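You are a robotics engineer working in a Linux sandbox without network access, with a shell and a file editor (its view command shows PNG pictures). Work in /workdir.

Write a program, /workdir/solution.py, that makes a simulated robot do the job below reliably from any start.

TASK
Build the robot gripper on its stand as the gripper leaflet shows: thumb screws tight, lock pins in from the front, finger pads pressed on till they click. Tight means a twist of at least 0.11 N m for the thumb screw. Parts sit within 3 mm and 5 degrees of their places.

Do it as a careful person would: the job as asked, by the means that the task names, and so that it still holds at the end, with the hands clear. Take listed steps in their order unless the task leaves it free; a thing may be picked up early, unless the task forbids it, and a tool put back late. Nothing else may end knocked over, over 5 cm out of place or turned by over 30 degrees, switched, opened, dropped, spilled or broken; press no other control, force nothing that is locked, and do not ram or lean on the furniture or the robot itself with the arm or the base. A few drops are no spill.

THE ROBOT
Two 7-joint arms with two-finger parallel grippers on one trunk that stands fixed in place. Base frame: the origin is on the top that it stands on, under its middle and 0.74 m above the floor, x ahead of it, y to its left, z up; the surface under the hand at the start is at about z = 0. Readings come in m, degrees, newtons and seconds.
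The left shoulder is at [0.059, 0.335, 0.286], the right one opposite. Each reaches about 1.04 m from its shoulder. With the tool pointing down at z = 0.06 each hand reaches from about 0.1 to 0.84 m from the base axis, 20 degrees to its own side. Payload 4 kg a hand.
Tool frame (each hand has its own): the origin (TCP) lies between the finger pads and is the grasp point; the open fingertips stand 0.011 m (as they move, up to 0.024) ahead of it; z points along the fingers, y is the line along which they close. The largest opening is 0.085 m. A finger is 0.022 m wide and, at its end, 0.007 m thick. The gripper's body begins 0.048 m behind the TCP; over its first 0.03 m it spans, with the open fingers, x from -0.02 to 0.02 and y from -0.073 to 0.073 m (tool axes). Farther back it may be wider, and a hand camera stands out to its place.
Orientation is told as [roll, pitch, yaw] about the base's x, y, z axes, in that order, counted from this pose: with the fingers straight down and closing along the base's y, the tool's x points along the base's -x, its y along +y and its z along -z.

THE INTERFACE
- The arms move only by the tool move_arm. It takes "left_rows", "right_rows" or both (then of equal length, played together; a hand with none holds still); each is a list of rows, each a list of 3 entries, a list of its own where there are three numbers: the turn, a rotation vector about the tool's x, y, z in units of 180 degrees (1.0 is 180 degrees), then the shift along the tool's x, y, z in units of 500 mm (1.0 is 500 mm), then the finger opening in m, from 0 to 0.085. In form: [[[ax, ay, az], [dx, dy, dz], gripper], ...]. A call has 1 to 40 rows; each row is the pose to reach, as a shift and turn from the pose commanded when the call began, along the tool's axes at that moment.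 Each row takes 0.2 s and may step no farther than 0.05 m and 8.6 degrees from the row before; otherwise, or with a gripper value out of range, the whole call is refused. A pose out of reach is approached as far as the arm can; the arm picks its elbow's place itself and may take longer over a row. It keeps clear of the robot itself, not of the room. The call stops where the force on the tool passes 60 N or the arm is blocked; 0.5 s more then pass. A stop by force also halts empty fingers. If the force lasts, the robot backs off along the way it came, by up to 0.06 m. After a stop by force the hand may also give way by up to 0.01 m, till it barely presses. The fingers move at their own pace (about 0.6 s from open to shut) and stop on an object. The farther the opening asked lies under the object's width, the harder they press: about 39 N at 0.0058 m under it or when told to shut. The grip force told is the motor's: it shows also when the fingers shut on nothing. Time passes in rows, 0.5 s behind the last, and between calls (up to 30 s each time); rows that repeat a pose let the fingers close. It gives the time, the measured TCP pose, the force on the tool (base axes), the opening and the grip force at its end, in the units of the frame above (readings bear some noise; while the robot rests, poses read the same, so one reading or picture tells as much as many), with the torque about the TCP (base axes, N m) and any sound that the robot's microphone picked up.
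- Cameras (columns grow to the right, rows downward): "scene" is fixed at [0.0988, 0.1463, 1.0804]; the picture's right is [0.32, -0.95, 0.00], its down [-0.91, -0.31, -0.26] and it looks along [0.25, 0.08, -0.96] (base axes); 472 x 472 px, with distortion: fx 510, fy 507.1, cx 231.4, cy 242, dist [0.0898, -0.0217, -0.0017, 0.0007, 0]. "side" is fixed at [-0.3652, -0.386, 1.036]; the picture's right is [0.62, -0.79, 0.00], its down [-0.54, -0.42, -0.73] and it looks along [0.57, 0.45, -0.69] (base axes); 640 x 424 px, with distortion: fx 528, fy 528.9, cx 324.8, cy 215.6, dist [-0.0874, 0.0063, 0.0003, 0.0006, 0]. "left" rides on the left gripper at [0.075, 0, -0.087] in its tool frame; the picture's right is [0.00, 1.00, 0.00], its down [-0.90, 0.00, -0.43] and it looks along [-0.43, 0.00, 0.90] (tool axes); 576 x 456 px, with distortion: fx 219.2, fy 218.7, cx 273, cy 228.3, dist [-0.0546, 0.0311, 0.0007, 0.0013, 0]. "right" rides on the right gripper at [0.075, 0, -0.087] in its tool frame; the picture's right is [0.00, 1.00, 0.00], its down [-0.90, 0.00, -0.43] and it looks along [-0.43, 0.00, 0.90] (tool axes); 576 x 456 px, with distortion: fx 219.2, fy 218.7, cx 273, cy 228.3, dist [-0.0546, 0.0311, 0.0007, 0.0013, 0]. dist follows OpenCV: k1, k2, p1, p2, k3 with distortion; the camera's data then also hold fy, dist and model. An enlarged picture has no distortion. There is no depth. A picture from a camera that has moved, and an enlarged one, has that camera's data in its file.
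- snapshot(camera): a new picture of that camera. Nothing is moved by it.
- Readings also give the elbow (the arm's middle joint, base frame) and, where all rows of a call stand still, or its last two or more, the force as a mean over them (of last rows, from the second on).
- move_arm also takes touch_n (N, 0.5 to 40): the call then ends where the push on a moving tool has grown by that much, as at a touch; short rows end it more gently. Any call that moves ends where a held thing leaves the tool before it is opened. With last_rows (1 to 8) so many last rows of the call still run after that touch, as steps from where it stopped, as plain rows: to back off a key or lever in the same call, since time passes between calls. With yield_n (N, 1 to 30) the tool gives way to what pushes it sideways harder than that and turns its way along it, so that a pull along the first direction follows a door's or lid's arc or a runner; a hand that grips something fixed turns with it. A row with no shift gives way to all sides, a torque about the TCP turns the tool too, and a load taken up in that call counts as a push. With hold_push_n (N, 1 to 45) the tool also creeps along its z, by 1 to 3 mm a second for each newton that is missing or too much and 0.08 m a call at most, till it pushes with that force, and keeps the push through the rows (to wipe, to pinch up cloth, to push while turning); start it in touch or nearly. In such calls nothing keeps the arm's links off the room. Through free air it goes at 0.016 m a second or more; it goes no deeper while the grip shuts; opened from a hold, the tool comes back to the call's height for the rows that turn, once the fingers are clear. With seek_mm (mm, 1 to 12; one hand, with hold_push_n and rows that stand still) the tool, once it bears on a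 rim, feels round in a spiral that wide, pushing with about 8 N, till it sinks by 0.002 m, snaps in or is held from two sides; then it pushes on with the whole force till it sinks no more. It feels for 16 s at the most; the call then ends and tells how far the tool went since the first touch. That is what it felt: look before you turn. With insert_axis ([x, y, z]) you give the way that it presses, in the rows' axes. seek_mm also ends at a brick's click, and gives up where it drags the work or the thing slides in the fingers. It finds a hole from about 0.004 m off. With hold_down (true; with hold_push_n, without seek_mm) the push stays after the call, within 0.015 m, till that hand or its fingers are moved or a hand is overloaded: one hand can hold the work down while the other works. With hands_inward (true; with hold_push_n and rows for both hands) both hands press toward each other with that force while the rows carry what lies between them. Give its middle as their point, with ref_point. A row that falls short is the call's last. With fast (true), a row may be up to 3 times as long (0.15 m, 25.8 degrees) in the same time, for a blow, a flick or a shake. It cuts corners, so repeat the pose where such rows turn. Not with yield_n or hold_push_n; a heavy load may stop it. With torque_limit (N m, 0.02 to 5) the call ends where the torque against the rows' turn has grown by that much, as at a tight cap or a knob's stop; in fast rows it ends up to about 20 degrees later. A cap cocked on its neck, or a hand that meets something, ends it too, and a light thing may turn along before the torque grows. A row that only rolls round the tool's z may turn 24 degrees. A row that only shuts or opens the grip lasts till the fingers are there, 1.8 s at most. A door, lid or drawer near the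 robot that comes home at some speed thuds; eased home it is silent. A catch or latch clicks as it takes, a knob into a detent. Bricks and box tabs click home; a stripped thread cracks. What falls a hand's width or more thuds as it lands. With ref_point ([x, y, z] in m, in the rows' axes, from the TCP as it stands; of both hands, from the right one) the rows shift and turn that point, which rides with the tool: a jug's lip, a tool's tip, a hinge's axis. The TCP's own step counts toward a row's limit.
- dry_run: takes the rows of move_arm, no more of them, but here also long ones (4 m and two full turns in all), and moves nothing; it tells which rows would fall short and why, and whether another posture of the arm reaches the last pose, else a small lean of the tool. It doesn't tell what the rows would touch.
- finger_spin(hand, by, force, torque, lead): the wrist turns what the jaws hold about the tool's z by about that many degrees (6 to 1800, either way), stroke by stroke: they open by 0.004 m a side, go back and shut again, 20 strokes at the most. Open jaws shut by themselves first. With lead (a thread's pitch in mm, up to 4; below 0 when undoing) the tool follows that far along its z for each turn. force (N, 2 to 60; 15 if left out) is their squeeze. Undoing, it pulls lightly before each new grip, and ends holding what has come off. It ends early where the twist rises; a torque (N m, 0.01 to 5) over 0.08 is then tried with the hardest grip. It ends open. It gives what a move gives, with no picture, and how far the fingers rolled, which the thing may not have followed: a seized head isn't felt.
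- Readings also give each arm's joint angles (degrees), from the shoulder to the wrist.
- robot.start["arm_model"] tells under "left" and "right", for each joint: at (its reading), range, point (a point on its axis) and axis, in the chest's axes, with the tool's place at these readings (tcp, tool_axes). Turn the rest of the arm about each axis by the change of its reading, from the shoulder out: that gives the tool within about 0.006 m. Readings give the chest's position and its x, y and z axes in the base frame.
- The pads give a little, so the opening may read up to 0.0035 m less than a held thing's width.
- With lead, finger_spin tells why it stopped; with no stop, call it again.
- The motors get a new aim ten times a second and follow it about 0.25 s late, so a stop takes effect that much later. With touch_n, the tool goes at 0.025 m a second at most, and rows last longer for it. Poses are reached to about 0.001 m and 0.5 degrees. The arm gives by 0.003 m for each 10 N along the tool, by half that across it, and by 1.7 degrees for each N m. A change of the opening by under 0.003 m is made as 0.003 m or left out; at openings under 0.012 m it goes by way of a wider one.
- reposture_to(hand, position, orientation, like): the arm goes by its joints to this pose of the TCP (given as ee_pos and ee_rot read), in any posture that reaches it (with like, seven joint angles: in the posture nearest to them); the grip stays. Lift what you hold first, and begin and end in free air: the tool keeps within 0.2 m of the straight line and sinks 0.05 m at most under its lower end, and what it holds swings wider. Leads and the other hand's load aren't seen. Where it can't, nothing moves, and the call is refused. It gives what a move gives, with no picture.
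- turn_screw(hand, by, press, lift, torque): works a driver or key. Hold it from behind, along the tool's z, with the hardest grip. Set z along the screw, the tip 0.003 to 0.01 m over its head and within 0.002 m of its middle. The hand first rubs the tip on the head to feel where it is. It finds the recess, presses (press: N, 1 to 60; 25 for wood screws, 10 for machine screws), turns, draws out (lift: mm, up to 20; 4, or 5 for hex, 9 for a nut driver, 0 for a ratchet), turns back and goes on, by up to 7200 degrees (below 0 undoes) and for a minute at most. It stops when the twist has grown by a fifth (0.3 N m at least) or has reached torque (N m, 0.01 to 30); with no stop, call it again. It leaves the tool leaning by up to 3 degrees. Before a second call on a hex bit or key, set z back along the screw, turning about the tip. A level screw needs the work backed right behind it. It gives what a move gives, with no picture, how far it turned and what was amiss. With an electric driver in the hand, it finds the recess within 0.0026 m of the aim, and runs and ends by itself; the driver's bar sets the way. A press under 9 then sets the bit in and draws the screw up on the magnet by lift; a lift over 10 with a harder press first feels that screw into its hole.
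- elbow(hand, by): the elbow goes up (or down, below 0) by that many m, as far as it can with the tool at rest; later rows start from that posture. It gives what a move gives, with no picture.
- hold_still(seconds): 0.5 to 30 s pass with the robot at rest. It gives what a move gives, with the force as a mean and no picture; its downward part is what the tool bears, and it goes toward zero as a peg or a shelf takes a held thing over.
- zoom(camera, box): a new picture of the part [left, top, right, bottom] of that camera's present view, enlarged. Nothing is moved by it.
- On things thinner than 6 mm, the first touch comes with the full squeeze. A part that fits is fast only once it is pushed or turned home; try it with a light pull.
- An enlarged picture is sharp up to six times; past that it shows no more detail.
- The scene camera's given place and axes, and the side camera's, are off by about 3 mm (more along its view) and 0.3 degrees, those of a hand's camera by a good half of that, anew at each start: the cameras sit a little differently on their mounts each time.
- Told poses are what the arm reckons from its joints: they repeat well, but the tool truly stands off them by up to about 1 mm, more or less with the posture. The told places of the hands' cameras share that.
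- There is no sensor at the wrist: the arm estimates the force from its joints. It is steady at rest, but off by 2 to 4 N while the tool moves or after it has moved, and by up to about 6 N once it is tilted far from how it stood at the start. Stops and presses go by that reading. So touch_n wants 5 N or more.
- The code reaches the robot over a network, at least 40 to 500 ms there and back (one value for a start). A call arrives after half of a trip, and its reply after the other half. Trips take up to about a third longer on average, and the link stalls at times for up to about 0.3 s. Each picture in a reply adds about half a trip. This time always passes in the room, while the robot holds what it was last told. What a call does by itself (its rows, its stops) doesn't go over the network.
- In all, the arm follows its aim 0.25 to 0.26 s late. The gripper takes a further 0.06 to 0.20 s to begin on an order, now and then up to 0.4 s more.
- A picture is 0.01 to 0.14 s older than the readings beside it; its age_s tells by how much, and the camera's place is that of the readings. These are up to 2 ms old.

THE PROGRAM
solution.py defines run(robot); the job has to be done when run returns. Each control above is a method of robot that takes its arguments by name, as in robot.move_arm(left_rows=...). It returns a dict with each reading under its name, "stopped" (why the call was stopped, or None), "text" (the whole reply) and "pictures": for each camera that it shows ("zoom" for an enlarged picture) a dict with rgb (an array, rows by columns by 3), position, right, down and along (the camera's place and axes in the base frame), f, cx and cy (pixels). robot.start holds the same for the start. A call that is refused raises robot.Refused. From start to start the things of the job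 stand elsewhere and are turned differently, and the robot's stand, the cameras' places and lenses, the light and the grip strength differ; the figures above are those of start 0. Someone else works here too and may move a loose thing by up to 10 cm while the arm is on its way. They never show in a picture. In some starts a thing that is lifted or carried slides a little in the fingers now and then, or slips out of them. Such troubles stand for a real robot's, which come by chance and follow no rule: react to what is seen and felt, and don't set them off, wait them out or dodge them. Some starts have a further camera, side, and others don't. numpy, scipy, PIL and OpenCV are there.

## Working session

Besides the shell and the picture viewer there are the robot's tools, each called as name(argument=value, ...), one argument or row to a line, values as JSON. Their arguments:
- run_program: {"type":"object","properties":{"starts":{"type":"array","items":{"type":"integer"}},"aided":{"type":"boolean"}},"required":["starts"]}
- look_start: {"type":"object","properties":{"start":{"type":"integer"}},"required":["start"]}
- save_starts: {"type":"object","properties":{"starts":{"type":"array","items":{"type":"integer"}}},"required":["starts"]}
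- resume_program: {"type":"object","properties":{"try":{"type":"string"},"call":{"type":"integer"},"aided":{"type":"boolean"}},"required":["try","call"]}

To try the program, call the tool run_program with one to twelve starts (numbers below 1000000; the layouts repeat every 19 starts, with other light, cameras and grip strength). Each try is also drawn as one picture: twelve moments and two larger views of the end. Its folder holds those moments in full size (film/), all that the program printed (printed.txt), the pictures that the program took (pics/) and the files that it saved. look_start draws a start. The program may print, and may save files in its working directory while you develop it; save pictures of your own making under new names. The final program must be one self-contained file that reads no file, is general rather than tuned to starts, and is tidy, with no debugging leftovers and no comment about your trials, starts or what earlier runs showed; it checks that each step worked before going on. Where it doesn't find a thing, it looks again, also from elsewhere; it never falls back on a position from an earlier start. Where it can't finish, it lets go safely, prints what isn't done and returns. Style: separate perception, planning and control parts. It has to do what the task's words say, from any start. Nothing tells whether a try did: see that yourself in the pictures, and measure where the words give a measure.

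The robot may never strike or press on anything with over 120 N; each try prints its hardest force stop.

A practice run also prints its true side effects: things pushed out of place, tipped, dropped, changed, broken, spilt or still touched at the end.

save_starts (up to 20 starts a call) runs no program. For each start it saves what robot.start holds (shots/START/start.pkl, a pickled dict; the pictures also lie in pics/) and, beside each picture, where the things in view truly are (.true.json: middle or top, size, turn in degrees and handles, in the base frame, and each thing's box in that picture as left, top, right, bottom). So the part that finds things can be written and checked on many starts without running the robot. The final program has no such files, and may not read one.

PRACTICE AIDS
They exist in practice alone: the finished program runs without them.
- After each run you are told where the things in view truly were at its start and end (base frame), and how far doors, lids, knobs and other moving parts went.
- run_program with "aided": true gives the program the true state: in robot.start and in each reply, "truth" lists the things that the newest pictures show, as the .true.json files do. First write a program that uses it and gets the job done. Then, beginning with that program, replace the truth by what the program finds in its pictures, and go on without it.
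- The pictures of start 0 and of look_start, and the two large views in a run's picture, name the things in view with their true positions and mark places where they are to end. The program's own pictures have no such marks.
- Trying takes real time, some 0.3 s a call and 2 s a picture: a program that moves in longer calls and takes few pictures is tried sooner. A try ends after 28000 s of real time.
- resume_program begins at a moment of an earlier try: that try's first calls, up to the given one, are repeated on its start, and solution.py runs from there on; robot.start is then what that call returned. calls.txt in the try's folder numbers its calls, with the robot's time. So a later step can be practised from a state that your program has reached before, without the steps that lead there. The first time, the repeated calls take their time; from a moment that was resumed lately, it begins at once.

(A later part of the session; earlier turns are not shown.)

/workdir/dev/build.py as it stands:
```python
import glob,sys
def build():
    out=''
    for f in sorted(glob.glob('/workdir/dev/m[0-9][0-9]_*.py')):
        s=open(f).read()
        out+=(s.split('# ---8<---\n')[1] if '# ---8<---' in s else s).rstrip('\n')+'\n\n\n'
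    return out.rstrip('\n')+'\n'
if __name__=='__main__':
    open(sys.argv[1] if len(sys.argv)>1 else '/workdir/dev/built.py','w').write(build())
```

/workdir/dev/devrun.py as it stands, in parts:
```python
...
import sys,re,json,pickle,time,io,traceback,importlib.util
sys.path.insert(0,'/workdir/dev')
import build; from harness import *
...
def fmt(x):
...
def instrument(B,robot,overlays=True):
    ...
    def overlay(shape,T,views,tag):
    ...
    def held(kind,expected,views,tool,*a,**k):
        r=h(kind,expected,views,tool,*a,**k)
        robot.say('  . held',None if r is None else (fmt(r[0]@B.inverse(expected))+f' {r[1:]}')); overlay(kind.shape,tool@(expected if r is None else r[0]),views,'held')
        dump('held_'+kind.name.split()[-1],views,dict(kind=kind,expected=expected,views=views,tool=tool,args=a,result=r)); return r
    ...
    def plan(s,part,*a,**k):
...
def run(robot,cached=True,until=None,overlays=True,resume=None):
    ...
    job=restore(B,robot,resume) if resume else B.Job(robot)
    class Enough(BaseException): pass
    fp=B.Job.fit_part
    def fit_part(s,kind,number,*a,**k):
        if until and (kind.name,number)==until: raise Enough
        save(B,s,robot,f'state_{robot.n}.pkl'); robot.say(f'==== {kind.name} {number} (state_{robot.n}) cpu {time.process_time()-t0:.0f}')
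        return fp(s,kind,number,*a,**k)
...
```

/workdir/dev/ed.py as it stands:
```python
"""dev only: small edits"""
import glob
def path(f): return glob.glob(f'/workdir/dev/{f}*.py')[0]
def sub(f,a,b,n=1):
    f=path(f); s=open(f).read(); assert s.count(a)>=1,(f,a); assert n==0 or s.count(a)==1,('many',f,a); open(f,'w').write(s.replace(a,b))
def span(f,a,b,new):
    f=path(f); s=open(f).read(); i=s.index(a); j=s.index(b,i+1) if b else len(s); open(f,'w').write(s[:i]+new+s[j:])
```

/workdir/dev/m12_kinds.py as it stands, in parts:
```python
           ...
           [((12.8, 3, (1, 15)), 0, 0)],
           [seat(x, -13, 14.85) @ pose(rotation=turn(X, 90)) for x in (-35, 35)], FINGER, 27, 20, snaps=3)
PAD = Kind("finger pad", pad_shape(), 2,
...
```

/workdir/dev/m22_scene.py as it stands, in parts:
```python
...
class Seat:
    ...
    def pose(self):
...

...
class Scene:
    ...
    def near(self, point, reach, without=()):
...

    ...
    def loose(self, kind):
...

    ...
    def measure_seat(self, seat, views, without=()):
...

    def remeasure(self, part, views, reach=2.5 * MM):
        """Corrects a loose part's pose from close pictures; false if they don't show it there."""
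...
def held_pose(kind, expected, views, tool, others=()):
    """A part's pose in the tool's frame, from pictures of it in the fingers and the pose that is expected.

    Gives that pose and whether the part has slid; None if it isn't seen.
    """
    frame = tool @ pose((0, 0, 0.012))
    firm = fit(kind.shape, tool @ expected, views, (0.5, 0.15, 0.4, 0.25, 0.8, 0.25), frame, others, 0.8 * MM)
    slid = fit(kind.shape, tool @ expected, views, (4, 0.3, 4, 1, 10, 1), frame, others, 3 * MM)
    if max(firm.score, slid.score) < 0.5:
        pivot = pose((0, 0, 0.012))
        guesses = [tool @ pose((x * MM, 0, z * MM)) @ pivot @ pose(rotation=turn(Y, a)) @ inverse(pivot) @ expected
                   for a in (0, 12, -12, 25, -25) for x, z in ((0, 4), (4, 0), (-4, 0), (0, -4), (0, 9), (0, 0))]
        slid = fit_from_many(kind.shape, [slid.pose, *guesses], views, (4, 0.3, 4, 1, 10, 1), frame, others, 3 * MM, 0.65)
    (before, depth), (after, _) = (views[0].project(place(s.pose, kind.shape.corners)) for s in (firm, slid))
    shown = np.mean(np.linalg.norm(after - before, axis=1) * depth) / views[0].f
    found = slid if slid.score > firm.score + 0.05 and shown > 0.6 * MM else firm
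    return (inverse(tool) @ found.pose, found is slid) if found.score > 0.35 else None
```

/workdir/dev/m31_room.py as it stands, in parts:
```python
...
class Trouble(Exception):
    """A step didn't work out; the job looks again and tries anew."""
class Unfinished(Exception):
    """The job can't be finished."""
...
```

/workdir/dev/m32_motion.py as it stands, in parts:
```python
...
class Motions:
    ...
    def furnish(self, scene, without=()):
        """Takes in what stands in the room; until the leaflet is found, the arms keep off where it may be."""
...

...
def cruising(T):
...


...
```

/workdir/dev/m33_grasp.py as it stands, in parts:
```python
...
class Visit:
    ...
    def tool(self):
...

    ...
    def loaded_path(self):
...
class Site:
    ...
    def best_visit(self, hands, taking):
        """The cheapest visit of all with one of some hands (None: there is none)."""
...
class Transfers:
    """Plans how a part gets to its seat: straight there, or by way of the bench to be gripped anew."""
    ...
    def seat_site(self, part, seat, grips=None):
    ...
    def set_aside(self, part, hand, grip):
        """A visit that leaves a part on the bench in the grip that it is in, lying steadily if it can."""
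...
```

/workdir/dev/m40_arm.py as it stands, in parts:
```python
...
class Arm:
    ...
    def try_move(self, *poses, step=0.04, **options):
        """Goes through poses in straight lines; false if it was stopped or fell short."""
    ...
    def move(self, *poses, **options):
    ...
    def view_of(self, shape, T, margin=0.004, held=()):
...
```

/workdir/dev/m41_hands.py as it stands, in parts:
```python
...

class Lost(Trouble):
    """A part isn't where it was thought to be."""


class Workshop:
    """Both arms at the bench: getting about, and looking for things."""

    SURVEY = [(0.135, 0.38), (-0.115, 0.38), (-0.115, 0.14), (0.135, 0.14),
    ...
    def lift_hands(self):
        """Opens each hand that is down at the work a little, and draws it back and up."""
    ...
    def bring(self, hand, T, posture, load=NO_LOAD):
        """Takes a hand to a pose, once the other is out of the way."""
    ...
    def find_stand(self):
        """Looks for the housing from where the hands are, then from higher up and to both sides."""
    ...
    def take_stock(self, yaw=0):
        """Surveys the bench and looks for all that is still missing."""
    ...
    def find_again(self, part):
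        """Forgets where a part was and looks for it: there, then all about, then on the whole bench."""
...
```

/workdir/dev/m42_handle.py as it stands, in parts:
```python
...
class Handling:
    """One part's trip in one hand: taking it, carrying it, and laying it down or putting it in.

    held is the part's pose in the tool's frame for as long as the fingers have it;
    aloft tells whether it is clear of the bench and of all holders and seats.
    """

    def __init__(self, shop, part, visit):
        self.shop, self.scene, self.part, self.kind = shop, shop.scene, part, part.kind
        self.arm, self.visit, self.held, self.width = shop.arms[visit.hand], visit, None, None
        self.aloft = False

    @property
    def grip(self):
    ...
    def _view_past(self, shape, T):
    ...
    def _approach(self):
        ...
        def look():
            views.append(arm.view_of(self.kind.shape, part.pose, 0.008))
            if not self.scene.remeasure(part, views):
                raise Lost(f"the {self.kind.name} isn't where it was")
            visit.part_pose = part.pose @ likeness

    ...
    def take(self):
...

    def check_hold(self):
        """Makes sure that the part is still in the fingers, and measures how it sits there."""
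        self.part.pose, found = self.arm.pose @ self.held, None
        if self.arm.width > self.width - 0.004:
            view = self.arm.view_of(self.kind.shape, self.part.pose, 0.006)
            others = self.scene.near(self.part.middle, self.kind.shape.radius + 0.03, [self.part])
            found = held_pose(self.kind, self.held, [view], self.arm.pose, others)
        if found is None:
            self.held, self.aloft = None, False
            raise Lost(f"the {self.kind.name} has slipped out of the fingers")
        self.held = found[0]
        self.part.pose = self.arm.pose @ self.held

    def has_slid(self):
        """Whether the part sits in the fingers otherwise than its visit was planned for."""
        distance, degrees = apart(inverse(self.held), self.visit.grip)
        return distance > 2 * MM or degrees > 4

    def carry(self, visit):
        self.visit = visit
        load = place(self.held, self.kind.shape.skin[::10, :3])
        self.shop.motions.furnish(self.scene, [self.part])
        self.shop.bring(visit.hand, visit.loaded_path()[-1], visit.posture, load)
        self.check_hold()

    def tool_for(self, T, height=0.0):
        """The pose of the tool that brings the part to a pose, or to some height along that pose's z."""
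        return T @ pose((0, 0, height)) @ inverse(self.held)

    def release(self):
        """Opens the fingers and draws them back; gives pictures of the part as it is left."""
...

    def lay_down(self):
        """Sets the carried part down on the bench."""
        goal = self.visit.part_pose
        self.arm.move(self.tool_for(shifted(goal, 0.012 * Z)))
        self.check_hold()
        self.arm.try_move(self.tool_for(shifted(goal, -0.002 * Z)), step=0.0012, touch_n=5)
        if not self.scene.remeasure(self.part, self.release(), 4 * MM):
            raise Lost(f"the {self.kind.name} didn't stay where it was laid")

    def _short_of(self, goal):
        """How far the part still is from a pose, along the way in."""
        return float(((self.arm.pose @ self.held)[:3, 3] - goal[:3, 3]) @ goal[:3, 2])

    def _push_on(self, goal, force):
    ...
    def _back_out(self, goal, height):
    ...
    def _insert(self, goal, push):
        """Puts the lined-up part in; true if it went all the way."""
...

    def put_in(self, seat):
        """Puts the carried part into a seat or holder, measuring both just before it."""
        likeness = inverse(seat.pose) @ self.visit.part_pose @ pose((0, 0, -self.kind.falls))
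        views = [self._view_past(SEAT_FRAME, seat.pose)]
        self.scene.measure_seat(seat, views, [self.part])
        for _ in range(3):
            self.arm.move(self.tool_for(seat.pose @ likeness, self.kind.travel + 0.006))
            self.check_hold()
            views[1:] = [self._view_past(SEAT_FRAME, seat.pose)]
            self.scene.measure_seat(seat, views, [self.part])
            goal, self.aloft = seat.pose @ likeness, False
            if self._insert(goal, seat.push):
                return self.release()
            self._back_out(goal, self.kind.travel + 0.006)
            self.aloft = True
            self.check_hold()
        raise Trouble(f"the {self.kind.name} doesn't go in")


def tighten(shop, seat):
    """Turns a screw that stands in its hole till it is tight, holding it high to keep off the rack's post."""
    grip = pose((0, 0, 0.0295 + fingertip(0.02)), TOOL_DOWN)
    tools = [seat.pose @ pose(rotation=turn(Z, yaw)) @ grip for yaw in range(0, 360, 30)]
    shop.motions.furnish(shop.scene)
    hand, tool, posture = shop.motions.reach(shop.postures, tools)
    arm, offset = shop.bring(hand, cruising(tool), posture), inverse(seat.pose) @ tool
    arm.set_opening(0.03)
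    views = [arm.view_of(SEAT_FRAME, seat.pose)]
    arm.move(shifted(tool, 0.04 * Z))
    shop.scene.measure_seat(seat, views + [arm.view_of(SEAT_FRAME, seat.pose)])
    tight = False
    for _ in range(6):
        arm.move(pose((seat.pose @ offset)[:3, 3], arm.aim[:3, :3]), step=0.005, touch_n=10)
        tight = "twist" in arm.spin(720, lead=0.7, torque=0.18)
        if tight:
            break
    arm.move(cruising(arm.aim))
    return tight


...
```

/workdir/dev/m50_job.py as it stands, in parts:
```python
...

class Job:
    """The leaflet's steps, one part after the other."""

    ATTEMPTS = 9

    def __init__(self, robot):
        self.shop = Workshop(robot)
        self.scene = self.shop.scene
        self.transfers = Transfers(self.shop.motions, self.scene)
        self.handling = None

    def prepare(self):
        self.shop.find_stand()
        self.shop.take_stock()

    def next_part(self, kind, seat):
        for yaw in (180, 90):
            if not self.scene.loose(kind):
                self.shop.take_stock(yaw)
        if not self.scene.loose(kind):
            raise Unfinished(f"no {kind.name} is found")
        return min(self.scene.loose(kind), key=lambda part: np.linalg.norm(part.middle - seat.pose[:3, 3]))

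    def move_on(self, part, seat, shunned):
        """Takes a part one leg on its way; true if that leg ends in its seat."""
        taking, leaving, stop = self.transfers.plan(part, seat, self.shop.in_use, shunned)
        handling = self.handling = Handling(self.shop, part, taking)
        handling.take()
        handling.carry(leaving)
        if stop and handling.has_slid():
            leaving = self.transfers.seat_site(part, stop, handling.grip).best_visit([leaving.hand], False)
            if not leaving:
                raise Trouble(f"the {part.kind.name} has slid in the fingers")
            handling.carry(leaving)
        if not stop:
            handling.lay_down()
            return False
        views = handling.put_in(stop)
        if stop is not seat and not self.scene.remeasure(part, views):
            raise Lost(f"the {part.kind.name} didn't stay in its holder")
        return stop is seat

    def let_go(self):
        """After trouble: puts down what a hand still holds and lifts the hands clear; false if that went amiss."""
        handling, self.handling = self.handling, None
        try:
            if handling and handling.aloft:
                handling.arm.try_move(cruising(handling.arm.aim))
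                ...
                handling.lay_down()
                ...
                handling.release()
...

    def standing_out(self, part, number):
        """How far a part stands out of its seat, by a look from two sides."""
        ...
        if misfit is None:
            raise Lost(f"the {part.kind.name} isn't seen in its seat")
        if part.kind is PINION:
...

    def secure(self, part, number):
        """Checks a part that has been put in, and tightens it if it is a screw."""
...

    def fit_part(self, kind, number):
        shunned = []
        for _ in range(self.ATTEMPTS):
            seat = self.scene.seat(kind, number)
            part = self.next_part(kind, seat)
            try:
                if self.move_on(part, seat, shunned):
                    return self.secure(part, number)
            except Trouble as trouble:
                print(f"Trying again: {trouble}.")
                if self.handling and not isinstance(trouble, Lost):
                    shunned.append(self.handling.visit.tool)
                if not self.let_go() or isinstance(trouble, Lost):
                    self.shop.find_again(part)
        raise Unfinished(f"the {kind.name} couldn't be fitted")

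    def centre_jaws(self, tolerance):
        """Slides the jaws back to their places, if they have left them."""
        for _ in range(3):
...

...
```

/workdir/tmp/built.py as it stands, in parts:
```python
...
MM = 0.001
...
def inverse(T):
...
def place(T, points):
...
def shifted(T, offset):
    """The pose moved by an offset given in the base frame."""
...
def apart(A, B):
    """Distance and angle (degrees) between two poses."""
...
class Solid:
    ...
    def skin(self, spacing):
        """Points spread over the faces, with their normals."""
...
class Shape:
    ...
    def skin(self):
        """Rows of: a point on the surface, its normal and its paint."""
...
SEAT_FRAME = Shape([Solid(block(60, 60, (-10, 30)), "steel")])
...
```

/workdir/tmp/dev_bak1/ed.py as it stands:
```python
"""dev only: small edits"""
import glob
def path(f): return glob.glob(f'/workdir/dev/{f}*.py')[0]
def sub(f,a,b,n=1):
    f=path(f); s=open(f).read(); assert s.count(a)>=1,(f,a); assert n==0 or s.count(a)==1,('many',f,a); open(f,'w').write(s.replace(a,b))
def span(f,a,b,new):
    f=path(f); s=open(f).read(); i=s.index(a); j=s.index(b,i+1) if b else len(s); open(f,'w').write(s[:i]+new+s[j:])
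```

```bash
cd /workdir; ALL=1 W=230 dev/lg 022_start0 | grep -v -E 'move . n1 d0.0 g85' | sed -n '18,120p'
```

```text
#421 move r n5 d174.9 g0  > 252.0 70.0 219.9 | 0.2 14.9 179.5 F -2.7 0.0 1.2 w12.7  
#422 repo r   > 291.7 294.9 219.7 | -0.1 15.0 179.9 F -3.8 -0.4 1.9 w12.7 q=[77, 52, 2, 44, 13, 81, -78] 
  . held <-0.07 -0.04 -0.03 | 0.0 0.0 -0.1> (False,)
  . finger n=1 e=0.83 p=1.00 s=1.00 by <0.90 0.60 0.37 | -0.0 0.7 -0.4>
#425 move r n3 d114.7 g0  > 292.9 293.8 105.0 | -0.8 14.6 179.6 F -1.3 -1.1 1.4 w12.7  
  . held <-0.03 -0.02 -0.00 | 0.0 0.0 -0.0> (False,)
  . finger n=2 e=0.84 p=1.00 s=1.00 by <-0.49 -0.31 0.30 | -0.0 0.4 -0.1>
#428 move r n1 d3.8 g0  > 296.4 293.6 104.9 | -1.3 14.8 179.1 F -1.4 -0.9 1.4 w12.7  
#429 move r n20 d30.0 g0 touch=6 > 325.9 293.4 105.2 | -1.3 14.7 179.1 F -3.1 0.9 0.0 w12.7  
  * touch -0.0005935 <-0.46 0.50 -0.59 | 0.1 0.1 -0.1>
#430 move r n13 d7.4 g0 touch=20 > 327.7 294.0 105.2 | -1.3 14.3 179.3 F -9.0 -1.6 3.1 w12.7  
  * push -0.002245 <0.22 0.64 -2.24 | 0.6 -0.1 -0.2>
  . held None
!! Trying again: the lock pin has slipped out of the fingers.
#432 move r n1 d0.0 g18  > 327.6 293.9 105.3 | -1.3 14.3 179.2 F -1.5 0.2 2.6 w17.5  
#433 move r n7 d115.8 g18  > 317.4 292.7 220.0 | -1.0 14.9 179.3 F -2.0 -1.3 0.2 w17.5  
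#434 repo r   > 304.0 238.5 260.7 | -16.7 -2.8 150.8 F -2.4 -0.3 0.4 w17.5 q=[66, 32, -1, 73, -1, 58, -96] 
#437 repo r   > 516.3 -26.6 564.4 | -40.8 -4.2 119.6 F -3.5 -0.5 0.6 w85.2 q=[33, 6, 0, 66, -1, 66, -95] 
#438 repo r   > 398.0 -328.5 791.6 | -64.8 -5.0 88.0 F -5.2 1.4 1.8 w85.2 q=[0, -20, 0, 60, -1, 75, -95] 
#439 repo l   > 327.2 300.8 270.6 | 1.6 -11.9 -30.5 F 0.4 -0.9 0.1 w26.9 q=[-1, -11, -1, 124, -6, 56, -147] 
#442 repo l   > 472.3 640.4 362.3 | 0.2 0.0 -179.9 F -1.2 -0.5 0.5 w85.2 q=[-37, 29, 0, 58, 0, 93, 37] 
#448 repo l   > 221.8 640.1 362.5 | -0.3 0.0 -180.0 F 1.3 -1.2 0.4 w85.2 q=[-56, 5, 7, 91, 0, 84, 63] 
#454 repo l   > 221.9 399.8 362.0 | 0.1 0.2 180.0 F -0.1 1.6 0.6 w85.2 q=[-23, -19, 1, 111, 0, 88, 24] 
#460 repo l   > 472.7 400.6 361.8 | 0.1 0.0 180.0 F -2.2 0.1 0.8 w85.2 q=[-10, 14, 0, 80, 0, 86, 10] 
#466 repo l   > 472.5 160.0 362.6 | 0.0 0.0 179.9 F 1.2 0.8 -0.3 w85.2 q=[22, 18, -1, 74, 0, 88, -22] 
#472 repo l   > 398.1 329.0 791.0 | 39.0 57.0 -136.0 F 0.9 -0.4 0.4 w85.2 q=[0, -20, 0, 60, 0, 75, -22] 
#473 repo r   > 447.6 -47.5 584.7 | -32.3 3.4 131.4 F -2.1 -0.9 0.6 w85.2 q=[29, 5, -8, 59, 1, 84, -84] 
#474 repo r   > 221.4 160.3 361.6 | 0.1 0.0 180.0 F -2.4 -0.2 1.6 w85.2 q=[71, 29, -1, 58, 0, 93, -72] 
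#480 repo r   > 221.7 -80.1 363.0 | 0.0 0.1 179.9 F -1.1 0.5 1.1 w85.2 q=[58, -2, 1, 98, 0, 84, -57] 
#486 repo r   > 472.4 -79.4 361.7 | 0.1 -0.1 179.9 F -2.7 0.6 1.5 w85.2 q=[31, 24, 0, 66, 0, 90, -31] 
== plan lock pin left w=12.8 tilt 15>15 to=seat grip <0.00 -21.51 18.00 | -69.3 69.3 69.3> 0.7s
#492 repo r   > 399.4 -328.2 791.3 | -47.9 50.6 124.9 F -6.2 0.7 1.2 w85.2 q=[0, -20, 0, 60, 0, 75, -31] 
#493 repo l   > 398.9 539.4 464.4 | -5.1 26.0 -165.6 F -2.2 -1.4 1.1 w85.2 q=[-32, -7, 3, 90, -4, 71, 19] 
#494 repo l   > 181.2 534.3 219.5 | 14.8 0.3 -167.4 F 0.1 2.2 0.6 w85.2 q=[-64, 6, 6, 120, -10, 67, 63] 
#495 move l n1 d0.0 g24  > 181.4 534.2 219.9 | 14.8 0.3 -167.4 F 0.2 2.5 0.1 w23.3  
  . pin n=1 e=0.89 p=1.00 s=0.45 by <-0.57 -0.28 0.27 | 0.0 -0.0 -0.0>
#497 move l n3 d116.4 g24  > 181.4 534.7 103.1 | 15.1 0.1 -167.5 F 1.3 -2.7 0.1 w23.5  
  . pin n=2 e=0.90 p=1.00 s=0.45 by <0.28 -0.29 0.11 | 0.0 -0.1 -0.0>
#499 move l n1 d30.4 g24  > 182.7 526.9 74.6 | 15.1 0.0 -167.5 F 1.5 -2.5 1.1 w23.3  
#500 move l n8 d30.0 g24 touch=8 > 184.7 519.5 44.9 | 15.0 0.1 -167.5 F 0.1 0.8 0.3 w23.3  
  . pin n=3 e=0.88 p=0.91 s=0.47 by <0.17 -0.03 0.15 | 0.0 -0.1 -0.0>
#502 move l n1 d0.2 g24  > 184.7 519.7 45.2 | 15.0 0.1 -167.5 F 0.1 0.6 0.2 w23.5  
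#504 move l n1 d0.0 g12  > 184.7 519.7 45.2 | 15.0 0.1 -167.5 F 0.0 0.8 0.2 w12.7  
#505 move l n4 d11.0 g12  > 173.4 517.3 44.4 | 15.0 0.1 -167.4 F 0.1 -0.5 0.0 w12.7  
#507 move l n4 d11.0 g12  > 163.0 514.3 45.2 | 15.0 0.1 -167.4 F 1.2 0.0 -0.2 w12.7  
#509 move l n4 d11.0 g12  > 152.5 512.1 44.7 | 15.0 0.1 -167.5 F 0.9 0.1 0.8 w12.7  
#511 move l n1 d0.0 g0  > 152.6 511.8 44.7 | 15.0 0.1 -167.5 F 0.8 -0.1 0.9 w12.7  
  . held <-0.30 0.03 -0.12 | -0.0 -0.2 0.0> (False,)
#513 move l n5 d175.3 g0  > 152.2 511.8 220.5 | 15.0 0.1 -167.5 F 1.4 1.5 -0.9 w12.7  
#514 repo l   > 294.8 300.8 219.9 | 15.3 -0.1 -179.7 F 0.9 2.1 -0.1 w12.7 q=[-15, -2, -2, 128, -18, 58, 23] 
  . held <-0.02 0.02 -0.01 | -0.0 -0.1 0.0> (False,)
  . finger n=1 e=0.86 p=1.00 s=0.68 by <0.69 1.55 0.12 | -0.0 0.2 -0.4>
#517 move l n3 d114.4 g0  > 295.8 300.4 106.1 | 14.7 0.2 179.7 F 0.7 0.4 2.9 w12.7  
  . held <-0.66 0.02 -0.18 | -0.0 -0.1 0.0> (False,)
  . finger n=2 e=0.71 p=0.95 s=0.68 by <-0.16 -0.49 0.62 | 0.1 -0.0 0.0>
#520 move l n1 d4.2 g0  > 300.3 299.2 106.6 | 14.6 0.2 179.6 F -0.5 0.9 1.7 w12.7  
#521 move l n20 d30.0 g0 touch=6 > 301.2 299.2 106.7 | 14.6 0.2 179.7 F -0.2 -0.1 0.6 w12.7  STOP row 4 touch
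  * touch 0.02845 <-0.94 -0.44 28.45 | 0.1 0.2 -0.2>
#522 move l n1 d0.6 g0  > 300.9 300.1 106.4 | 14.6 0.1 179.7 F -0.3 -0.3 0.5 w12.7  
#523 move l n1 d1.1 g0  > 300.8 300.2 106.3 | 15.1 0.3 -179.8 F -0.4 0.6 0.7 w12.7  
#524 move l n20 d30.0 g0 touch=6 > 302.0 299.9 105.9 | 15.1 0.1 -179.8 F -0.4 0.8 -0.2 w12.7  STOP row 5 touch
  * touch 0.02764 <0.26 1.49 27.64 | 0.0 -0.3 0.3>
#525 move l n1 d1.4 g0  > 300.8 300.6 106.9 | 15.1 0.2 -179.8 F 1.4 0.4 -1.0 w12.7  
#526 move l n1 d1.3 g0  > 301.0 300.5 105.5 | 14.5 0.5 179.7 F 1.0 1.0 -0.1 w12.7  
#527 move l n20 d30.0 g0 touch=6 > 302.4 300.1 105.2 | 14.5 0.1 179.6 F 0.5 0.8 -0.5 w12.7  STOP row 5 touch
  * touch 0.02729 <-0.03 -0.54 27.29 | 0.2 0.2 -0.3>
#528 move l n1 d1.7 g0  > 301.0 301.0 105.4 | 14.5 0.2 179.7 F 2.1 0.2 -0.8 w12.7  
#529 move l n1 d3.6 g0  > 300.7 301.0 108.9 | 15.0 0.3 -179.9 F 1.7 0.6 -1.4 w12.7  
#530 move l n20 d30.0 g0 touch=6 > 302.7 300.3 108.5 | 15.0 0.3 -179.9 F -0.6 0.1 -0.1 w12.7  STOP row 5 touch
  * touch 0.02688 <0.34 0.18 26.88 | -0.1 -0.2 0.2>
#531 move l n1 d2.1 g0  > 300.8 301.3 109.2 | 15.0 0.3 -179.9 F 0.9 0.4 -0.2 w12.7  
#532 move l n1 d5.3 g0  > 300.6 300.5 103.9 | 14.8 0.7 -180.0 F 1.3 1.6 0.9 w12.7  
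#533 move l n20 d30.0 g0 touch=6 > 302.3 300.1 103.7 | 14.9 0.5 179.9 F -0.1 -0.2 1.3 w12.7  STOP row 5 touch
  * touch 0.02722 <-0.10 -0.58 27.22 | -0.3 0.1 0.1>
#534 move l n1 d1.8 g0  > 299.8 300.5 103.5 | 14.9 0.5 179.9 F 1.5 -0.7 0.4 w12.7  
  . held <-5.51 -0.02 1.67 | 0.1 14.2 0.0> (True,)
  * end 0.03055 <1.09 -0.84 30.55 | -14.4 0.1 0.0>
#536 move l n1 d2.4 g0  > 298.0 300.9 103.9 | 14.9 0.5 180.0 F 1.3 -0.6 0.3 w12.7  
  . held <-0.18 0.00 0.02 | 0.0 0.3 0.0> (False,)
#538 move l n3 d5.2 g0  > 302.8 301.5 107.8 | 15.0 -13.9 176.1 F -0.4 0.8 4.0 w12.7  
  . held <-0.16 0.02 -0.02 | -0.0 0.1 0.0> (False,)
  . finger n=2 e=0.73 p=1.00 s=0.79 by <0.38 0.44 0.51 | 0.4 -0.6 -0.4>
#541 move l n1 d4.4 g0  > 305.6 301.2 107.5 | 15.6 -14.0 175.5 F -3.5 1.9 4.3 w12.7  
#542 move l n20 d30.0 g0 touch=6 > 306.6 300.8 107.0 | 15.6 -13.8 175.5 F 0.7 1.0 0.7 w12.7  STOP row 6 touch
  * touch 0.02951 <0.39 -0.73 29.51 | 0.3 0.2 -0.3>
#543 move l n1 d0.5 g0  > 306.6 300.8 107.0 | 15.7 -13.8 175.5 F 0.8 1.0 0.5 w12.7  
#544 move l n1 d0.9 g0  > 306.2 299.8 106.8 | 15.9 -13.2 176.0 F 1.0 1.6 -0.1 w12.7  
#545 move l n20 d30.0 g0 touch=6 > 306.8 299.8 107.5 | 16.0 -13.5 175.9 F -0.2 1.1 0.3 w12.7  STOP row 4 touch
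  * touch 0.02915 <-0.41 0.33 29.15 | -0.1 -0.2 0.1>
#546 move l n1 d0.1 g0  > 306.8 299.9 107.5 | 16.0 -13.5 175.9 F -0.1 0.9 0.2 w12.7  
#547 move l n1 d2.6 g0  > 306.3 300.5 105.8 | 16.1 -13.5 175.8 F -1.6 1.1 3.5 w12.7  
#548 move l n20 d30.0 g0 touch=6 > 307.3 300.2 105.1 | 16.0 -13.6 175.8 F 0.2 0.7 -0.6 w12.7  STOP row 5 touch
  * touch 0.0287 <-0.14 -0.13 28.70 | 0.1 -0.2 0.1>
#549 move l n1 d0.3 g0  > 307.1 300.2 104.8 | 15.8 -13.1 175.8 F 0.6 0.1 -0.6 w12.7  
#550 move l n1 d4.0 g0  > 306.6 300.8 108.4 | 15.9 -13.2 175.3 F -0.4 -0.6 -0.4 w12.7  
#551 move l n20 d30.0 g0 touch=6 > 307.8 300.4 108.5 | 15.9 -13.2 175.3 F -1.1 0.7 -0.4 w12.7  STOP row 5 touch
  * touch 0.02812 <0.19 0.54 28.12 | -0.2 0.4 0.0>
#552 move l n1 d0.9 g0  > 307.4 301.2 108.4 | 15.9 -13.2 175.3 F -0.4 0.4 -0.7 w12.7  
#553 move l n1 d5.0 g0  > 306.5 300.5 103.9 | 15.8 -13.1 175.8 F 0.7 -0.2 3.0 w12.7  
#554 move l n20 d30.0 g0 touch=6 > 307.4 300.4 104.0 | 15.9 -13.3 175.8 F -0.5 0.5 1.3 w12.7  STOP row 4 touch
  * touch 0.02849 <-0.01 -0.53 28.49 | -0.2 -0.1 0.0>
#555 move l n1 d0.5 g0  > 307.4 300.4 104.0 | 15.9 -13.3 175.8 F -0.3 0.6 1.2 w12.7  
  . held <-4.95 -0.00 -0.25 | 0.1 15.7 0.1> (True,)
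```

```bash
cd /workdir; dev/ov 022_start0 431,518,535,537,539,540,556 4 0.65
```

```text
(no output)
```

View /workdir/tmp/a.png

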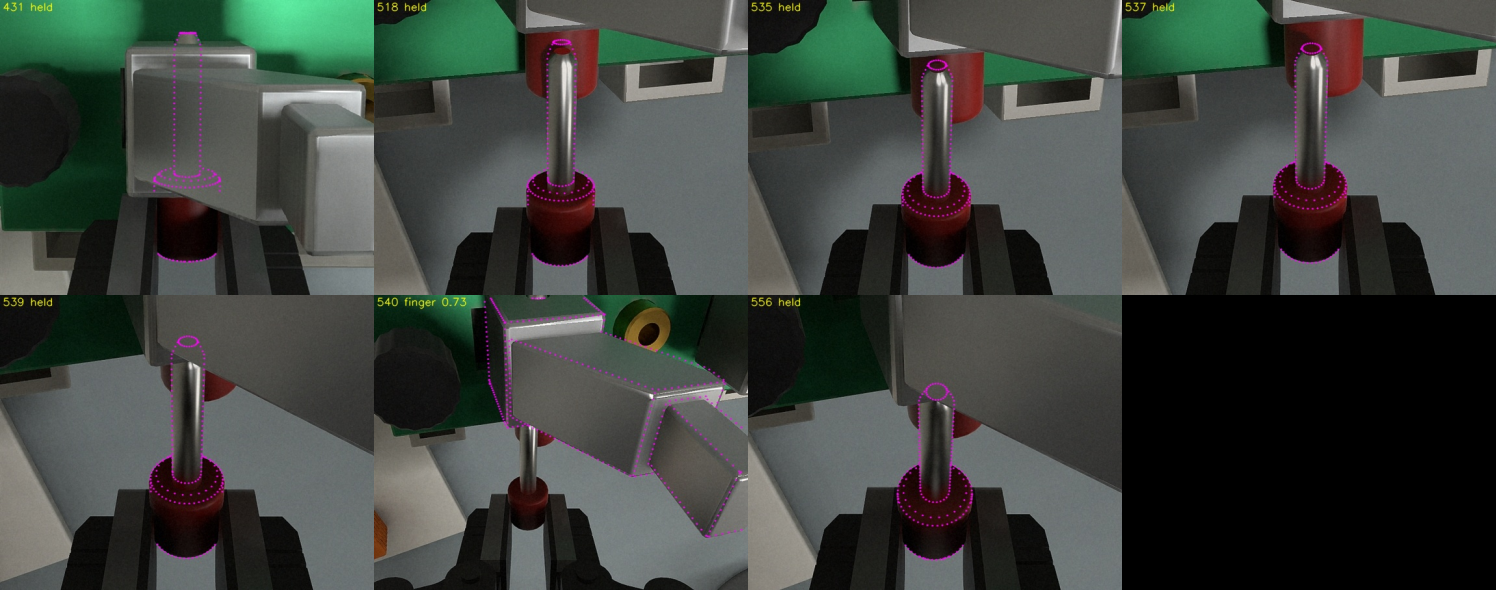

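```bash
cd /workdir; ALL=1 W=260 dev/lg 022_start0 | grep -v -E 'move . n1 d0.0 g85' | sed -n '121,145p'
```

```text
  * end 0.02787 <0.74 -3.01 27.87 | -15.9 -0.0 -0.1>
#557 move l n2 d5.1 g0  > 301.7 300.5 103.1 | 15.9 -13.3 175.8 F 1.8 0.1 0.4 w12.7  
  . held <0.00 0.01 -0.01 | 0.0 -0.0 0.0> (False,)
#559 move l n3 d5.4 g0  > 307.1 300.6 104.4 | 17.7 -28.4 170.9 F -2.5 1.9 4.5 w12.7  
  . held <-3.04 0.05 2.09 | 0.1 26.8 0.2> (True,)
  . finger n=2 e=0.74 p=1.00 s=0.91 by <0.65 0.36 -0.50 | 0.2 -0.0 1.2>
#562 move l n4 d8.1 g0  > 313.9 299.8 108.5 | 26.3 -51.7 159.4 F -6.3 7.5 19.3 w12.7  
!! Trying again: the left hand didn't get where it should (None).
#563 move l n1 d0.0 g18  > 313.8 299.9 110.1 | 26.4 -51.6 159.3 F -2.0 2.8 -1.0 w17.5  
#565 move l n3 d20.0 g18  > 319.1 302.4 112.5 | 27.0 -53.6 158.0 F -26.1 3.7 2.5 w16.8  
!! While letting go: the left hand didn't get where it should (None).
#566 move l n1 d0.0 g18  > 319.2 302.5 112.6 | 27.0 -53.6 157.9 F -25.9 3.6 2.6 w16.8  
#567 move l n7 d119.0 g18  > 325.4 301.2 121.6 | 26.6 -55.4 155.5 F -7.1 2.4 -1.8 w18.0  stops so far: 1, the hardest at 78 N STOP row 3 the force on the tool passed its limit at 78 N (the readings are from after the stop)
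#568 repo l   > 332.0 304.5 115.1 | 23.7 -43.4 145.7 F -1.5 2.0 -4.6 w17.5 q=[5, 48, 3, 95, -3, 86, 24] stops so far: 2, the hardest at 78 N stopped (left hand): the force on the tool passed its limit at 60 N (the readings are from after the stop)
Traceback (most recent call last):
  File "/workdir/runs/022_start0/built.py", line 2444, in fit_part
    if self.move_on(part, seat, shunned):
       ~~~~~~~~~~~~^^^^^^^^^^^^^^^^^^^^^
  File "/workdir/runs/022_start0/built.py", line 2393, in move_on
    views = handling.put_in(stop)
  File "/workdir/runs/022_start0/built.py", line 2310, in put_in
    if self._insert(goal, seat.push):
       ~~~~~~~~~~~~^^^^^^^^^^^^^^^^^
  File "/workdir/runs/022_start0/built.py", line 2285, in _insert
    entered = self._probe(goal)
```

```bash
cd /workdir; cat > tmp/e1.py <<'EOF'
import sys; sys.path.insert(0,'/workdir/dev')
from ed import *
sub('m41','''class Lost(Trouble):
    """A part isn't where it was thought to be."""
''','''class Lost(Trouble):
    """A part isn't where it was thought to be."""

    def __init__(self, part, how):
        super().__init__(f"the {part.kind.name} {how}")
        self.part = part
''')
sub('m42','''raise Lost(f"the {self.kind.name} isn't where it was")''','''raise Lost(part, "isn't where it was")''')
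sub('m42','''    aloft tells whether it is clear of the bench and of all holders and seats.
''','''    seen tells whether the last picture bore that out, aloft whether the part touches nothing else.
''')
sub('m42','''        self.aloft = False

    @property''','''        self.seen, self.aloft = True, False

    @property''')
span('m42','    def check_hold(self):','    def tool_for(','''    def check_hold(self):
        """Makes sure that the part is still in the fingers, and measures how it sits there."""
        self.part.pose = self.arm.pose @ self.held
        if self.arm.width < min(self.width - 0.004, 0.004):
            self.held, self.aloft = None, False
            raise Lost(self.part, "has slipped out of the fingers")
        view = self.arm.view_of(self.kind.shape, self.part.pose, 0.006)
        others = self.scene.near(self.part.middle, self.kind.shape.radius + 0.03, [self.part])
        found = held_pose(self.kind, self.held, [view], self.arm.pose, others)
        self.seen, self.held = found is not None, self.held if found is None else found
        self.part.pose = self.arm.pose @ self.held

    def suits(self, visit):
        """Whether the part sits in the fingers as a visit was planned for."""
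        distance, degrees = apart(inverse(self.held), visit.grip)
        return self.seen and distance < 2 * MM and degrees < 4

    def carry(self, visit):
        self.visit = visit
        load = place(self.held, self.kind.shape.skin[::10, :3])
        self.shop.motions.furnish(self.scene, [self.part])
        self.shop.bring(visit.hand, visit.loaded_path()[-1], visit.posture, load)
        self.check_hold()

''')
span('m42','    def lay_down(self):','    def _short_of(','''    def lay_down(self):
        """Sets the carried part down on the bench, feeling for it."""
        low = shifted(self.visit.tool, -0.002 * Z)
        self.arm.move(shifted(low, (0.02 + self.kind.shape.radius) * Z))
        self.check_hold()
        if self.arm.try_move(shifted(low, 0.008 * Z), step=0.003, touch_n=8):
            self.arm.try_move(low, step=0.0012, touch_n=5)
        self.aloft = False
        self.check_hold()
        if not self.scene.remeasure(self.part, self.release(), 4 * MM):
            raise Lost(self.part, "didn't stay where it was laid")

''')
span('m42','    def put_in(self, seat):','def tighten(','''    def put_in(self, seat):
        """Puts the carried part into a seat or holder, measuring both just before it.

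        Gives pictures of the part as it is left; None if it is back up in the air instead.
        """
        likeness = inverse(seat.pose) @ self.visit.part_pose @ pose((0, 0, -self.kind.falls))
        clear, views = self.kind.travel + 0.006, [self._view_past(SEAT_FRAME, seat.pose)]
        self.scene.measure_seat(seat, views, [self.part])
        self.arm.move(self.tool_for(seat.pose @ likeness, clear), touch_n=None)
        self.check_hold()
        if self.suits(self.visit):
            self.scene.measure_seat(seat, [*views, self._view_past(SEAT_FRAME, seat.pose)], [self.part])
            self.aloft = False
            if self._insert(seat.pose @ likeness, seat.push):
                return self.release()
            self._back_out(seat.pose @ likeness, clear)
            self.aloft = True
        self.arm.move(cruising(self.arm.aim))
        self.check_hold()
        return None


''')
sub('m42',', clear), touch_n=None)',', clear))')
sub('m22','''    Gives that pose and whether the part has slid; None if it isn't seen.
''','''    It is taken to have slid only if that shows across the line of sight. None if it isn't seen.
''')
sub('m22','return (inverse(tool) @ found.pose, found is slid) if','return inverse(tool) @ found.pose if')
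sub('m12','FINGER, 27, 20, snaps=3)','FINGER, 27, 13, snaps=3)')
span('m50','class Job:','    def standing_out','''class Job:
    """The leaflet's steps, one part after the other."""

    ATTEMPTS = 9

    def __init__(self, robot):
        self.shop = Workshop(robot)
        self.scene = self.shop.scene
        self.transfers = Transfers(self.shop.motions, self.scene)
        self.handling, self.astray = None, []

    def prepare(self):
        self.shop.find_stand()
        self.shop.take_stock()

    def next_part(self, kind, seat):
        for yaw in (180, 90):
            if not self.scene.loose(kind):
                self.shop.take_stock(yaw)
        if not self.scene.loose(kind):
            raise Unfinished(f"no {kind.name} is found")
        return min(self.scene.loose(kind), key=lambda part: np.linalg.norm(part.middle - seat.pose[:3, 3]))

    def deliver(self, visit=None, stop=None):
        """Leaves the held part in a seat or holder, planning anew if it slides; failing that, on the bench.

        Gives the seat or holder that it is in.
        """
        handling, part, hand = self.handling, self.handling.part, self.handling.arm.hand
        for _ in range(3 if stop else 0):
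            if not handling.suits(visit):
                visit = handling.seen and self.transfers.seat_site(part, stop, handling.grip).best_visit([hand], False)
            if not visit:
                break
            handling.carry(visit)
            views = handling.put_in(stop) if handling.suits(visit) else None
            if views:
                if not stop.push and not self.scene.remeasure(part, views):
                    raise Lost(part, "didn't stay in its holder")
                return stop
        if stop:
            raise Trouble(f"the {part.kind.name} doesn't go in")
        handling.carry(visit if visit and handling.suits(visit) else self.transfers.set_aside(part, hand, handling.grip))
        if handling.seen and not handling.suits(handling.visit):
            handling.carry(self.transfers.set_aside(part, hand, handling.grip))
        handling.lay_down()
        return None

    def move_on(self, part, seat, shunned):
        """Takes a part one leg on its way; true if that leg ends in its seat."""
        taking, leaving, stop = self.transfers.plan(part, seat, self.shop.in_use, shunned)
        self.handling = Handling(self.shop, part, taking)
        self.handling.take()
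        return self.deliver(leaving, stop) is seat

    def let_go(self):
        """Puts down what a hand still holds, and lifts the hands clear."""
        handling = self.handling
        if handling and handling.aloft:
            handling.arm.try_move(cruising(handling.arm.aim))
            self.deliver()
        elif handling and handling.held is not None:
            handling.release()
        self.handling = None
        self.shop.lift_hands()

    def recover(self):
        """Clears up after trouble: empties the hands and looks for the parts that have gone astray."""
        self.let_go()
        while self.astray:
            self.shop.find_again(self.astray.pop())

''')
sub('m50','''raise Lost(f"the {part.kind.name} isn't seen in its seat")''','''raise Lost(part, "isn't seen in its seat")''')
span('m50','    def fit_part(','    def centre_jaws','''    def fit_part(self, kind, number):
        shunned = []
        for _ in range(self.ATTEMPTS):
            try:
                self.recover()
                seat = self.scene.seat(kind, number)
                part = self.next_part(kind, seat)
                if self.move_on(part, seat, shunned):
                    return self.secure(part, number)
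            except Lost as lost:
                print(f"Looking again: {lost}.")
                self.astray.append(lost.part)
            except Trouble as trouble:
                print(f"Trying again: {trouble}.")
                shunned += [self.handling.visit.tool] if self.handling else []
        raise Unfinished(f"the {kind.name} couldn't be fitted")

''')
s=open('/workdir/dev/devrun.py').read()
s=s.replace("""None if r is None else (fmt(r[0]@B.inverse(expected))+f' {r[1:]}')); overlay(kind.shape,tool@(expected if r is None else r[0])""","""None if r is None else (fmt(r@B.inverse(expected))+(' True' if B.apart(r,expected)[0]>0.001 or B.apart(r,expected)[1]>2 else ''))); overlay(kind.shape,tool@(expected if r is None else r)""")
open('/workdir/dev/devrun.py','w').write(s)
EOF
python tmp/e1.py; sed -i "s/|fing|/| fing [lr] |/g" dev/lg; cat > tmp/fixstate.py <<'EOF'
EOF
python - <<'EOF'
s=open('/workdir/dev/devrun.py').read()
s=s.replace("    class Enough(BaseException): pass\n","    if not hasattr(job,'astray'): job.astray=[]\n    if resume: job.handling=None\n    class Enough(BaseException): pass\n")
open('/workdir/dev/devrun.py','w').write(s)
EOF
```

```text
(no output)
```

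resume_program(
  try="019_start0",
  call=401,
)

```text
start 0: the program ran to its end; ended at 1901 s after 407 calls; force stops 0; side effects: finger pad is still touched; picture: runs/023_start0/film.png
truly, at the start (base frame, m): jaw rack middle [0.533, 0.571, 0.018], turned 80.0 degrees; gripper finger middle [0.327, 0.562, 0.042], turned -77.0 degrees; lock pin middle [0.209, 0.519, 0.026], turned -77.0 degrees; jaw sensor middle [0.299, 0.375, 0.033], turned -77.0 degrees; jaw rack middle [0.29, 0.257, 0.019], turned 115.0 degrees; gripper finger middle [0.415, 0.092, 0.042], turned 45.0 degrees; lock pin middle [0.309, 0.07, 0.026], turned -91.0 degrees; jaw sensor middle [0.363, -0.092, 0.033], turned -91.0 degrees; jaw pinion middle [0.228, 0.676, 0.012], turned -72.0 degrees; gripper cover middle [0.428, -0.043, 0.019], turned -91.0 degrees; wrist camera middle [0.223, -0.012, 0.01], turned 179.0 degrees; finger pad middle [0.232, 0.372, 0.019], turned -77.0 degrees; thumb screw middle [0.288, 0.426, 0.027], turned 103.0 degrees; finger pad middle [0.302, -0.098, 0.019], turned 65.0 degrees; thumb screw middle [0.364, -0.04, 0.027], turned 89.0 degrees; right parts board middle [0.36, -0.01, 0.018], turned -91.0 degrees
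truly, at the end (base frame, m): gripper finger middle [0.359, 0.235, 0.109], turned 90.0 degrees; lock pin middle [0.352, 0.23, 0.085], turned -89.0 degrees; jaw sensor middle [0.3, 0.375, 0.033], turned -77.0 degrees; gripper finger middle [0.357, 0.283, 0.111], turned -91.0 degrees; lock pin middle [0.35, 0.289, 0.086], turned -91.0 degrees; jaw pinion middle [0.358, 0.26, 0.07], turned -155.0 degrees; gripper cover middle [0.358, 0.261, 0.073], turned -90.0 degrees; wrist camera middle [0.223, -0.012, 0.01], turned 179.0 degrees; finger pad middle [0.357, 0.273, 0.138], turned -91.0 degrees; thumb screw middle [0.358, 0.324, 0.081], turned -69.0 degrees; finger pad middle [0.302, -0.098, 0.019], turned 65.0 degrees; thumb screw middle [0.358, 0.196, 0.081], turned 68.0 degrees; left parts board middle [0.278, 0.454, 0.018], turned -77.0 degrees; gripper leaflet middle [0.648, 0.273, 0.133], turned -94.0 degrees; right parts board middle [0.36, -0.01, 0.018], turned -91.0 degrees
Trying again: the right hand didn't get where it should (None).
Trying again: the right hand didn't get where it should (None).
Trying again: the left hand didn't get where it should (None).
Trying again: the left hand didn't get where it should (None).
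Trying again: the right hand didn't get where it should (None).
Trying again: the right hand didn't get where it should (None).
Trying again: the left hand didn't get where it should (None).
Trying again: the finger pad doesn't come free.
Trying again: the right hand didn't get where it should (None).
Trying again: the finger pad doesn't come free.
Trying again: the right hand didn't get where it should (None).
Trying again: the finger pad doesn't come free.
Trying again: the right hand didn't get where it should (None).
Trying again: the finger pad doesn't come free.
Traceback (most recent call last):
  File "/workdir/dev/devrun.py", line 117, in run
    else: job.prepare(); job.build()
                         ~~~~~~~~~^^
  File "/workdir/runs/023_start0/built.py", line 2498, in build
    self.fit_part(kind, number)
    ~~~~~~~~~~~~~^^^^^^^^^^^^^^
  File "/workdir/dev/devrun.py", line 106, in fit_part
    return fp(s,kind,number,*a,**k)
  File "/workdir/runs/023_start0/built.py", line 2475, in fit_part
    raise Unfinished(f"the {kind.name} couldn't be fitted")
built.Unfinished: the finger pad couldn't be fitted

calls 808 cpu 56
```

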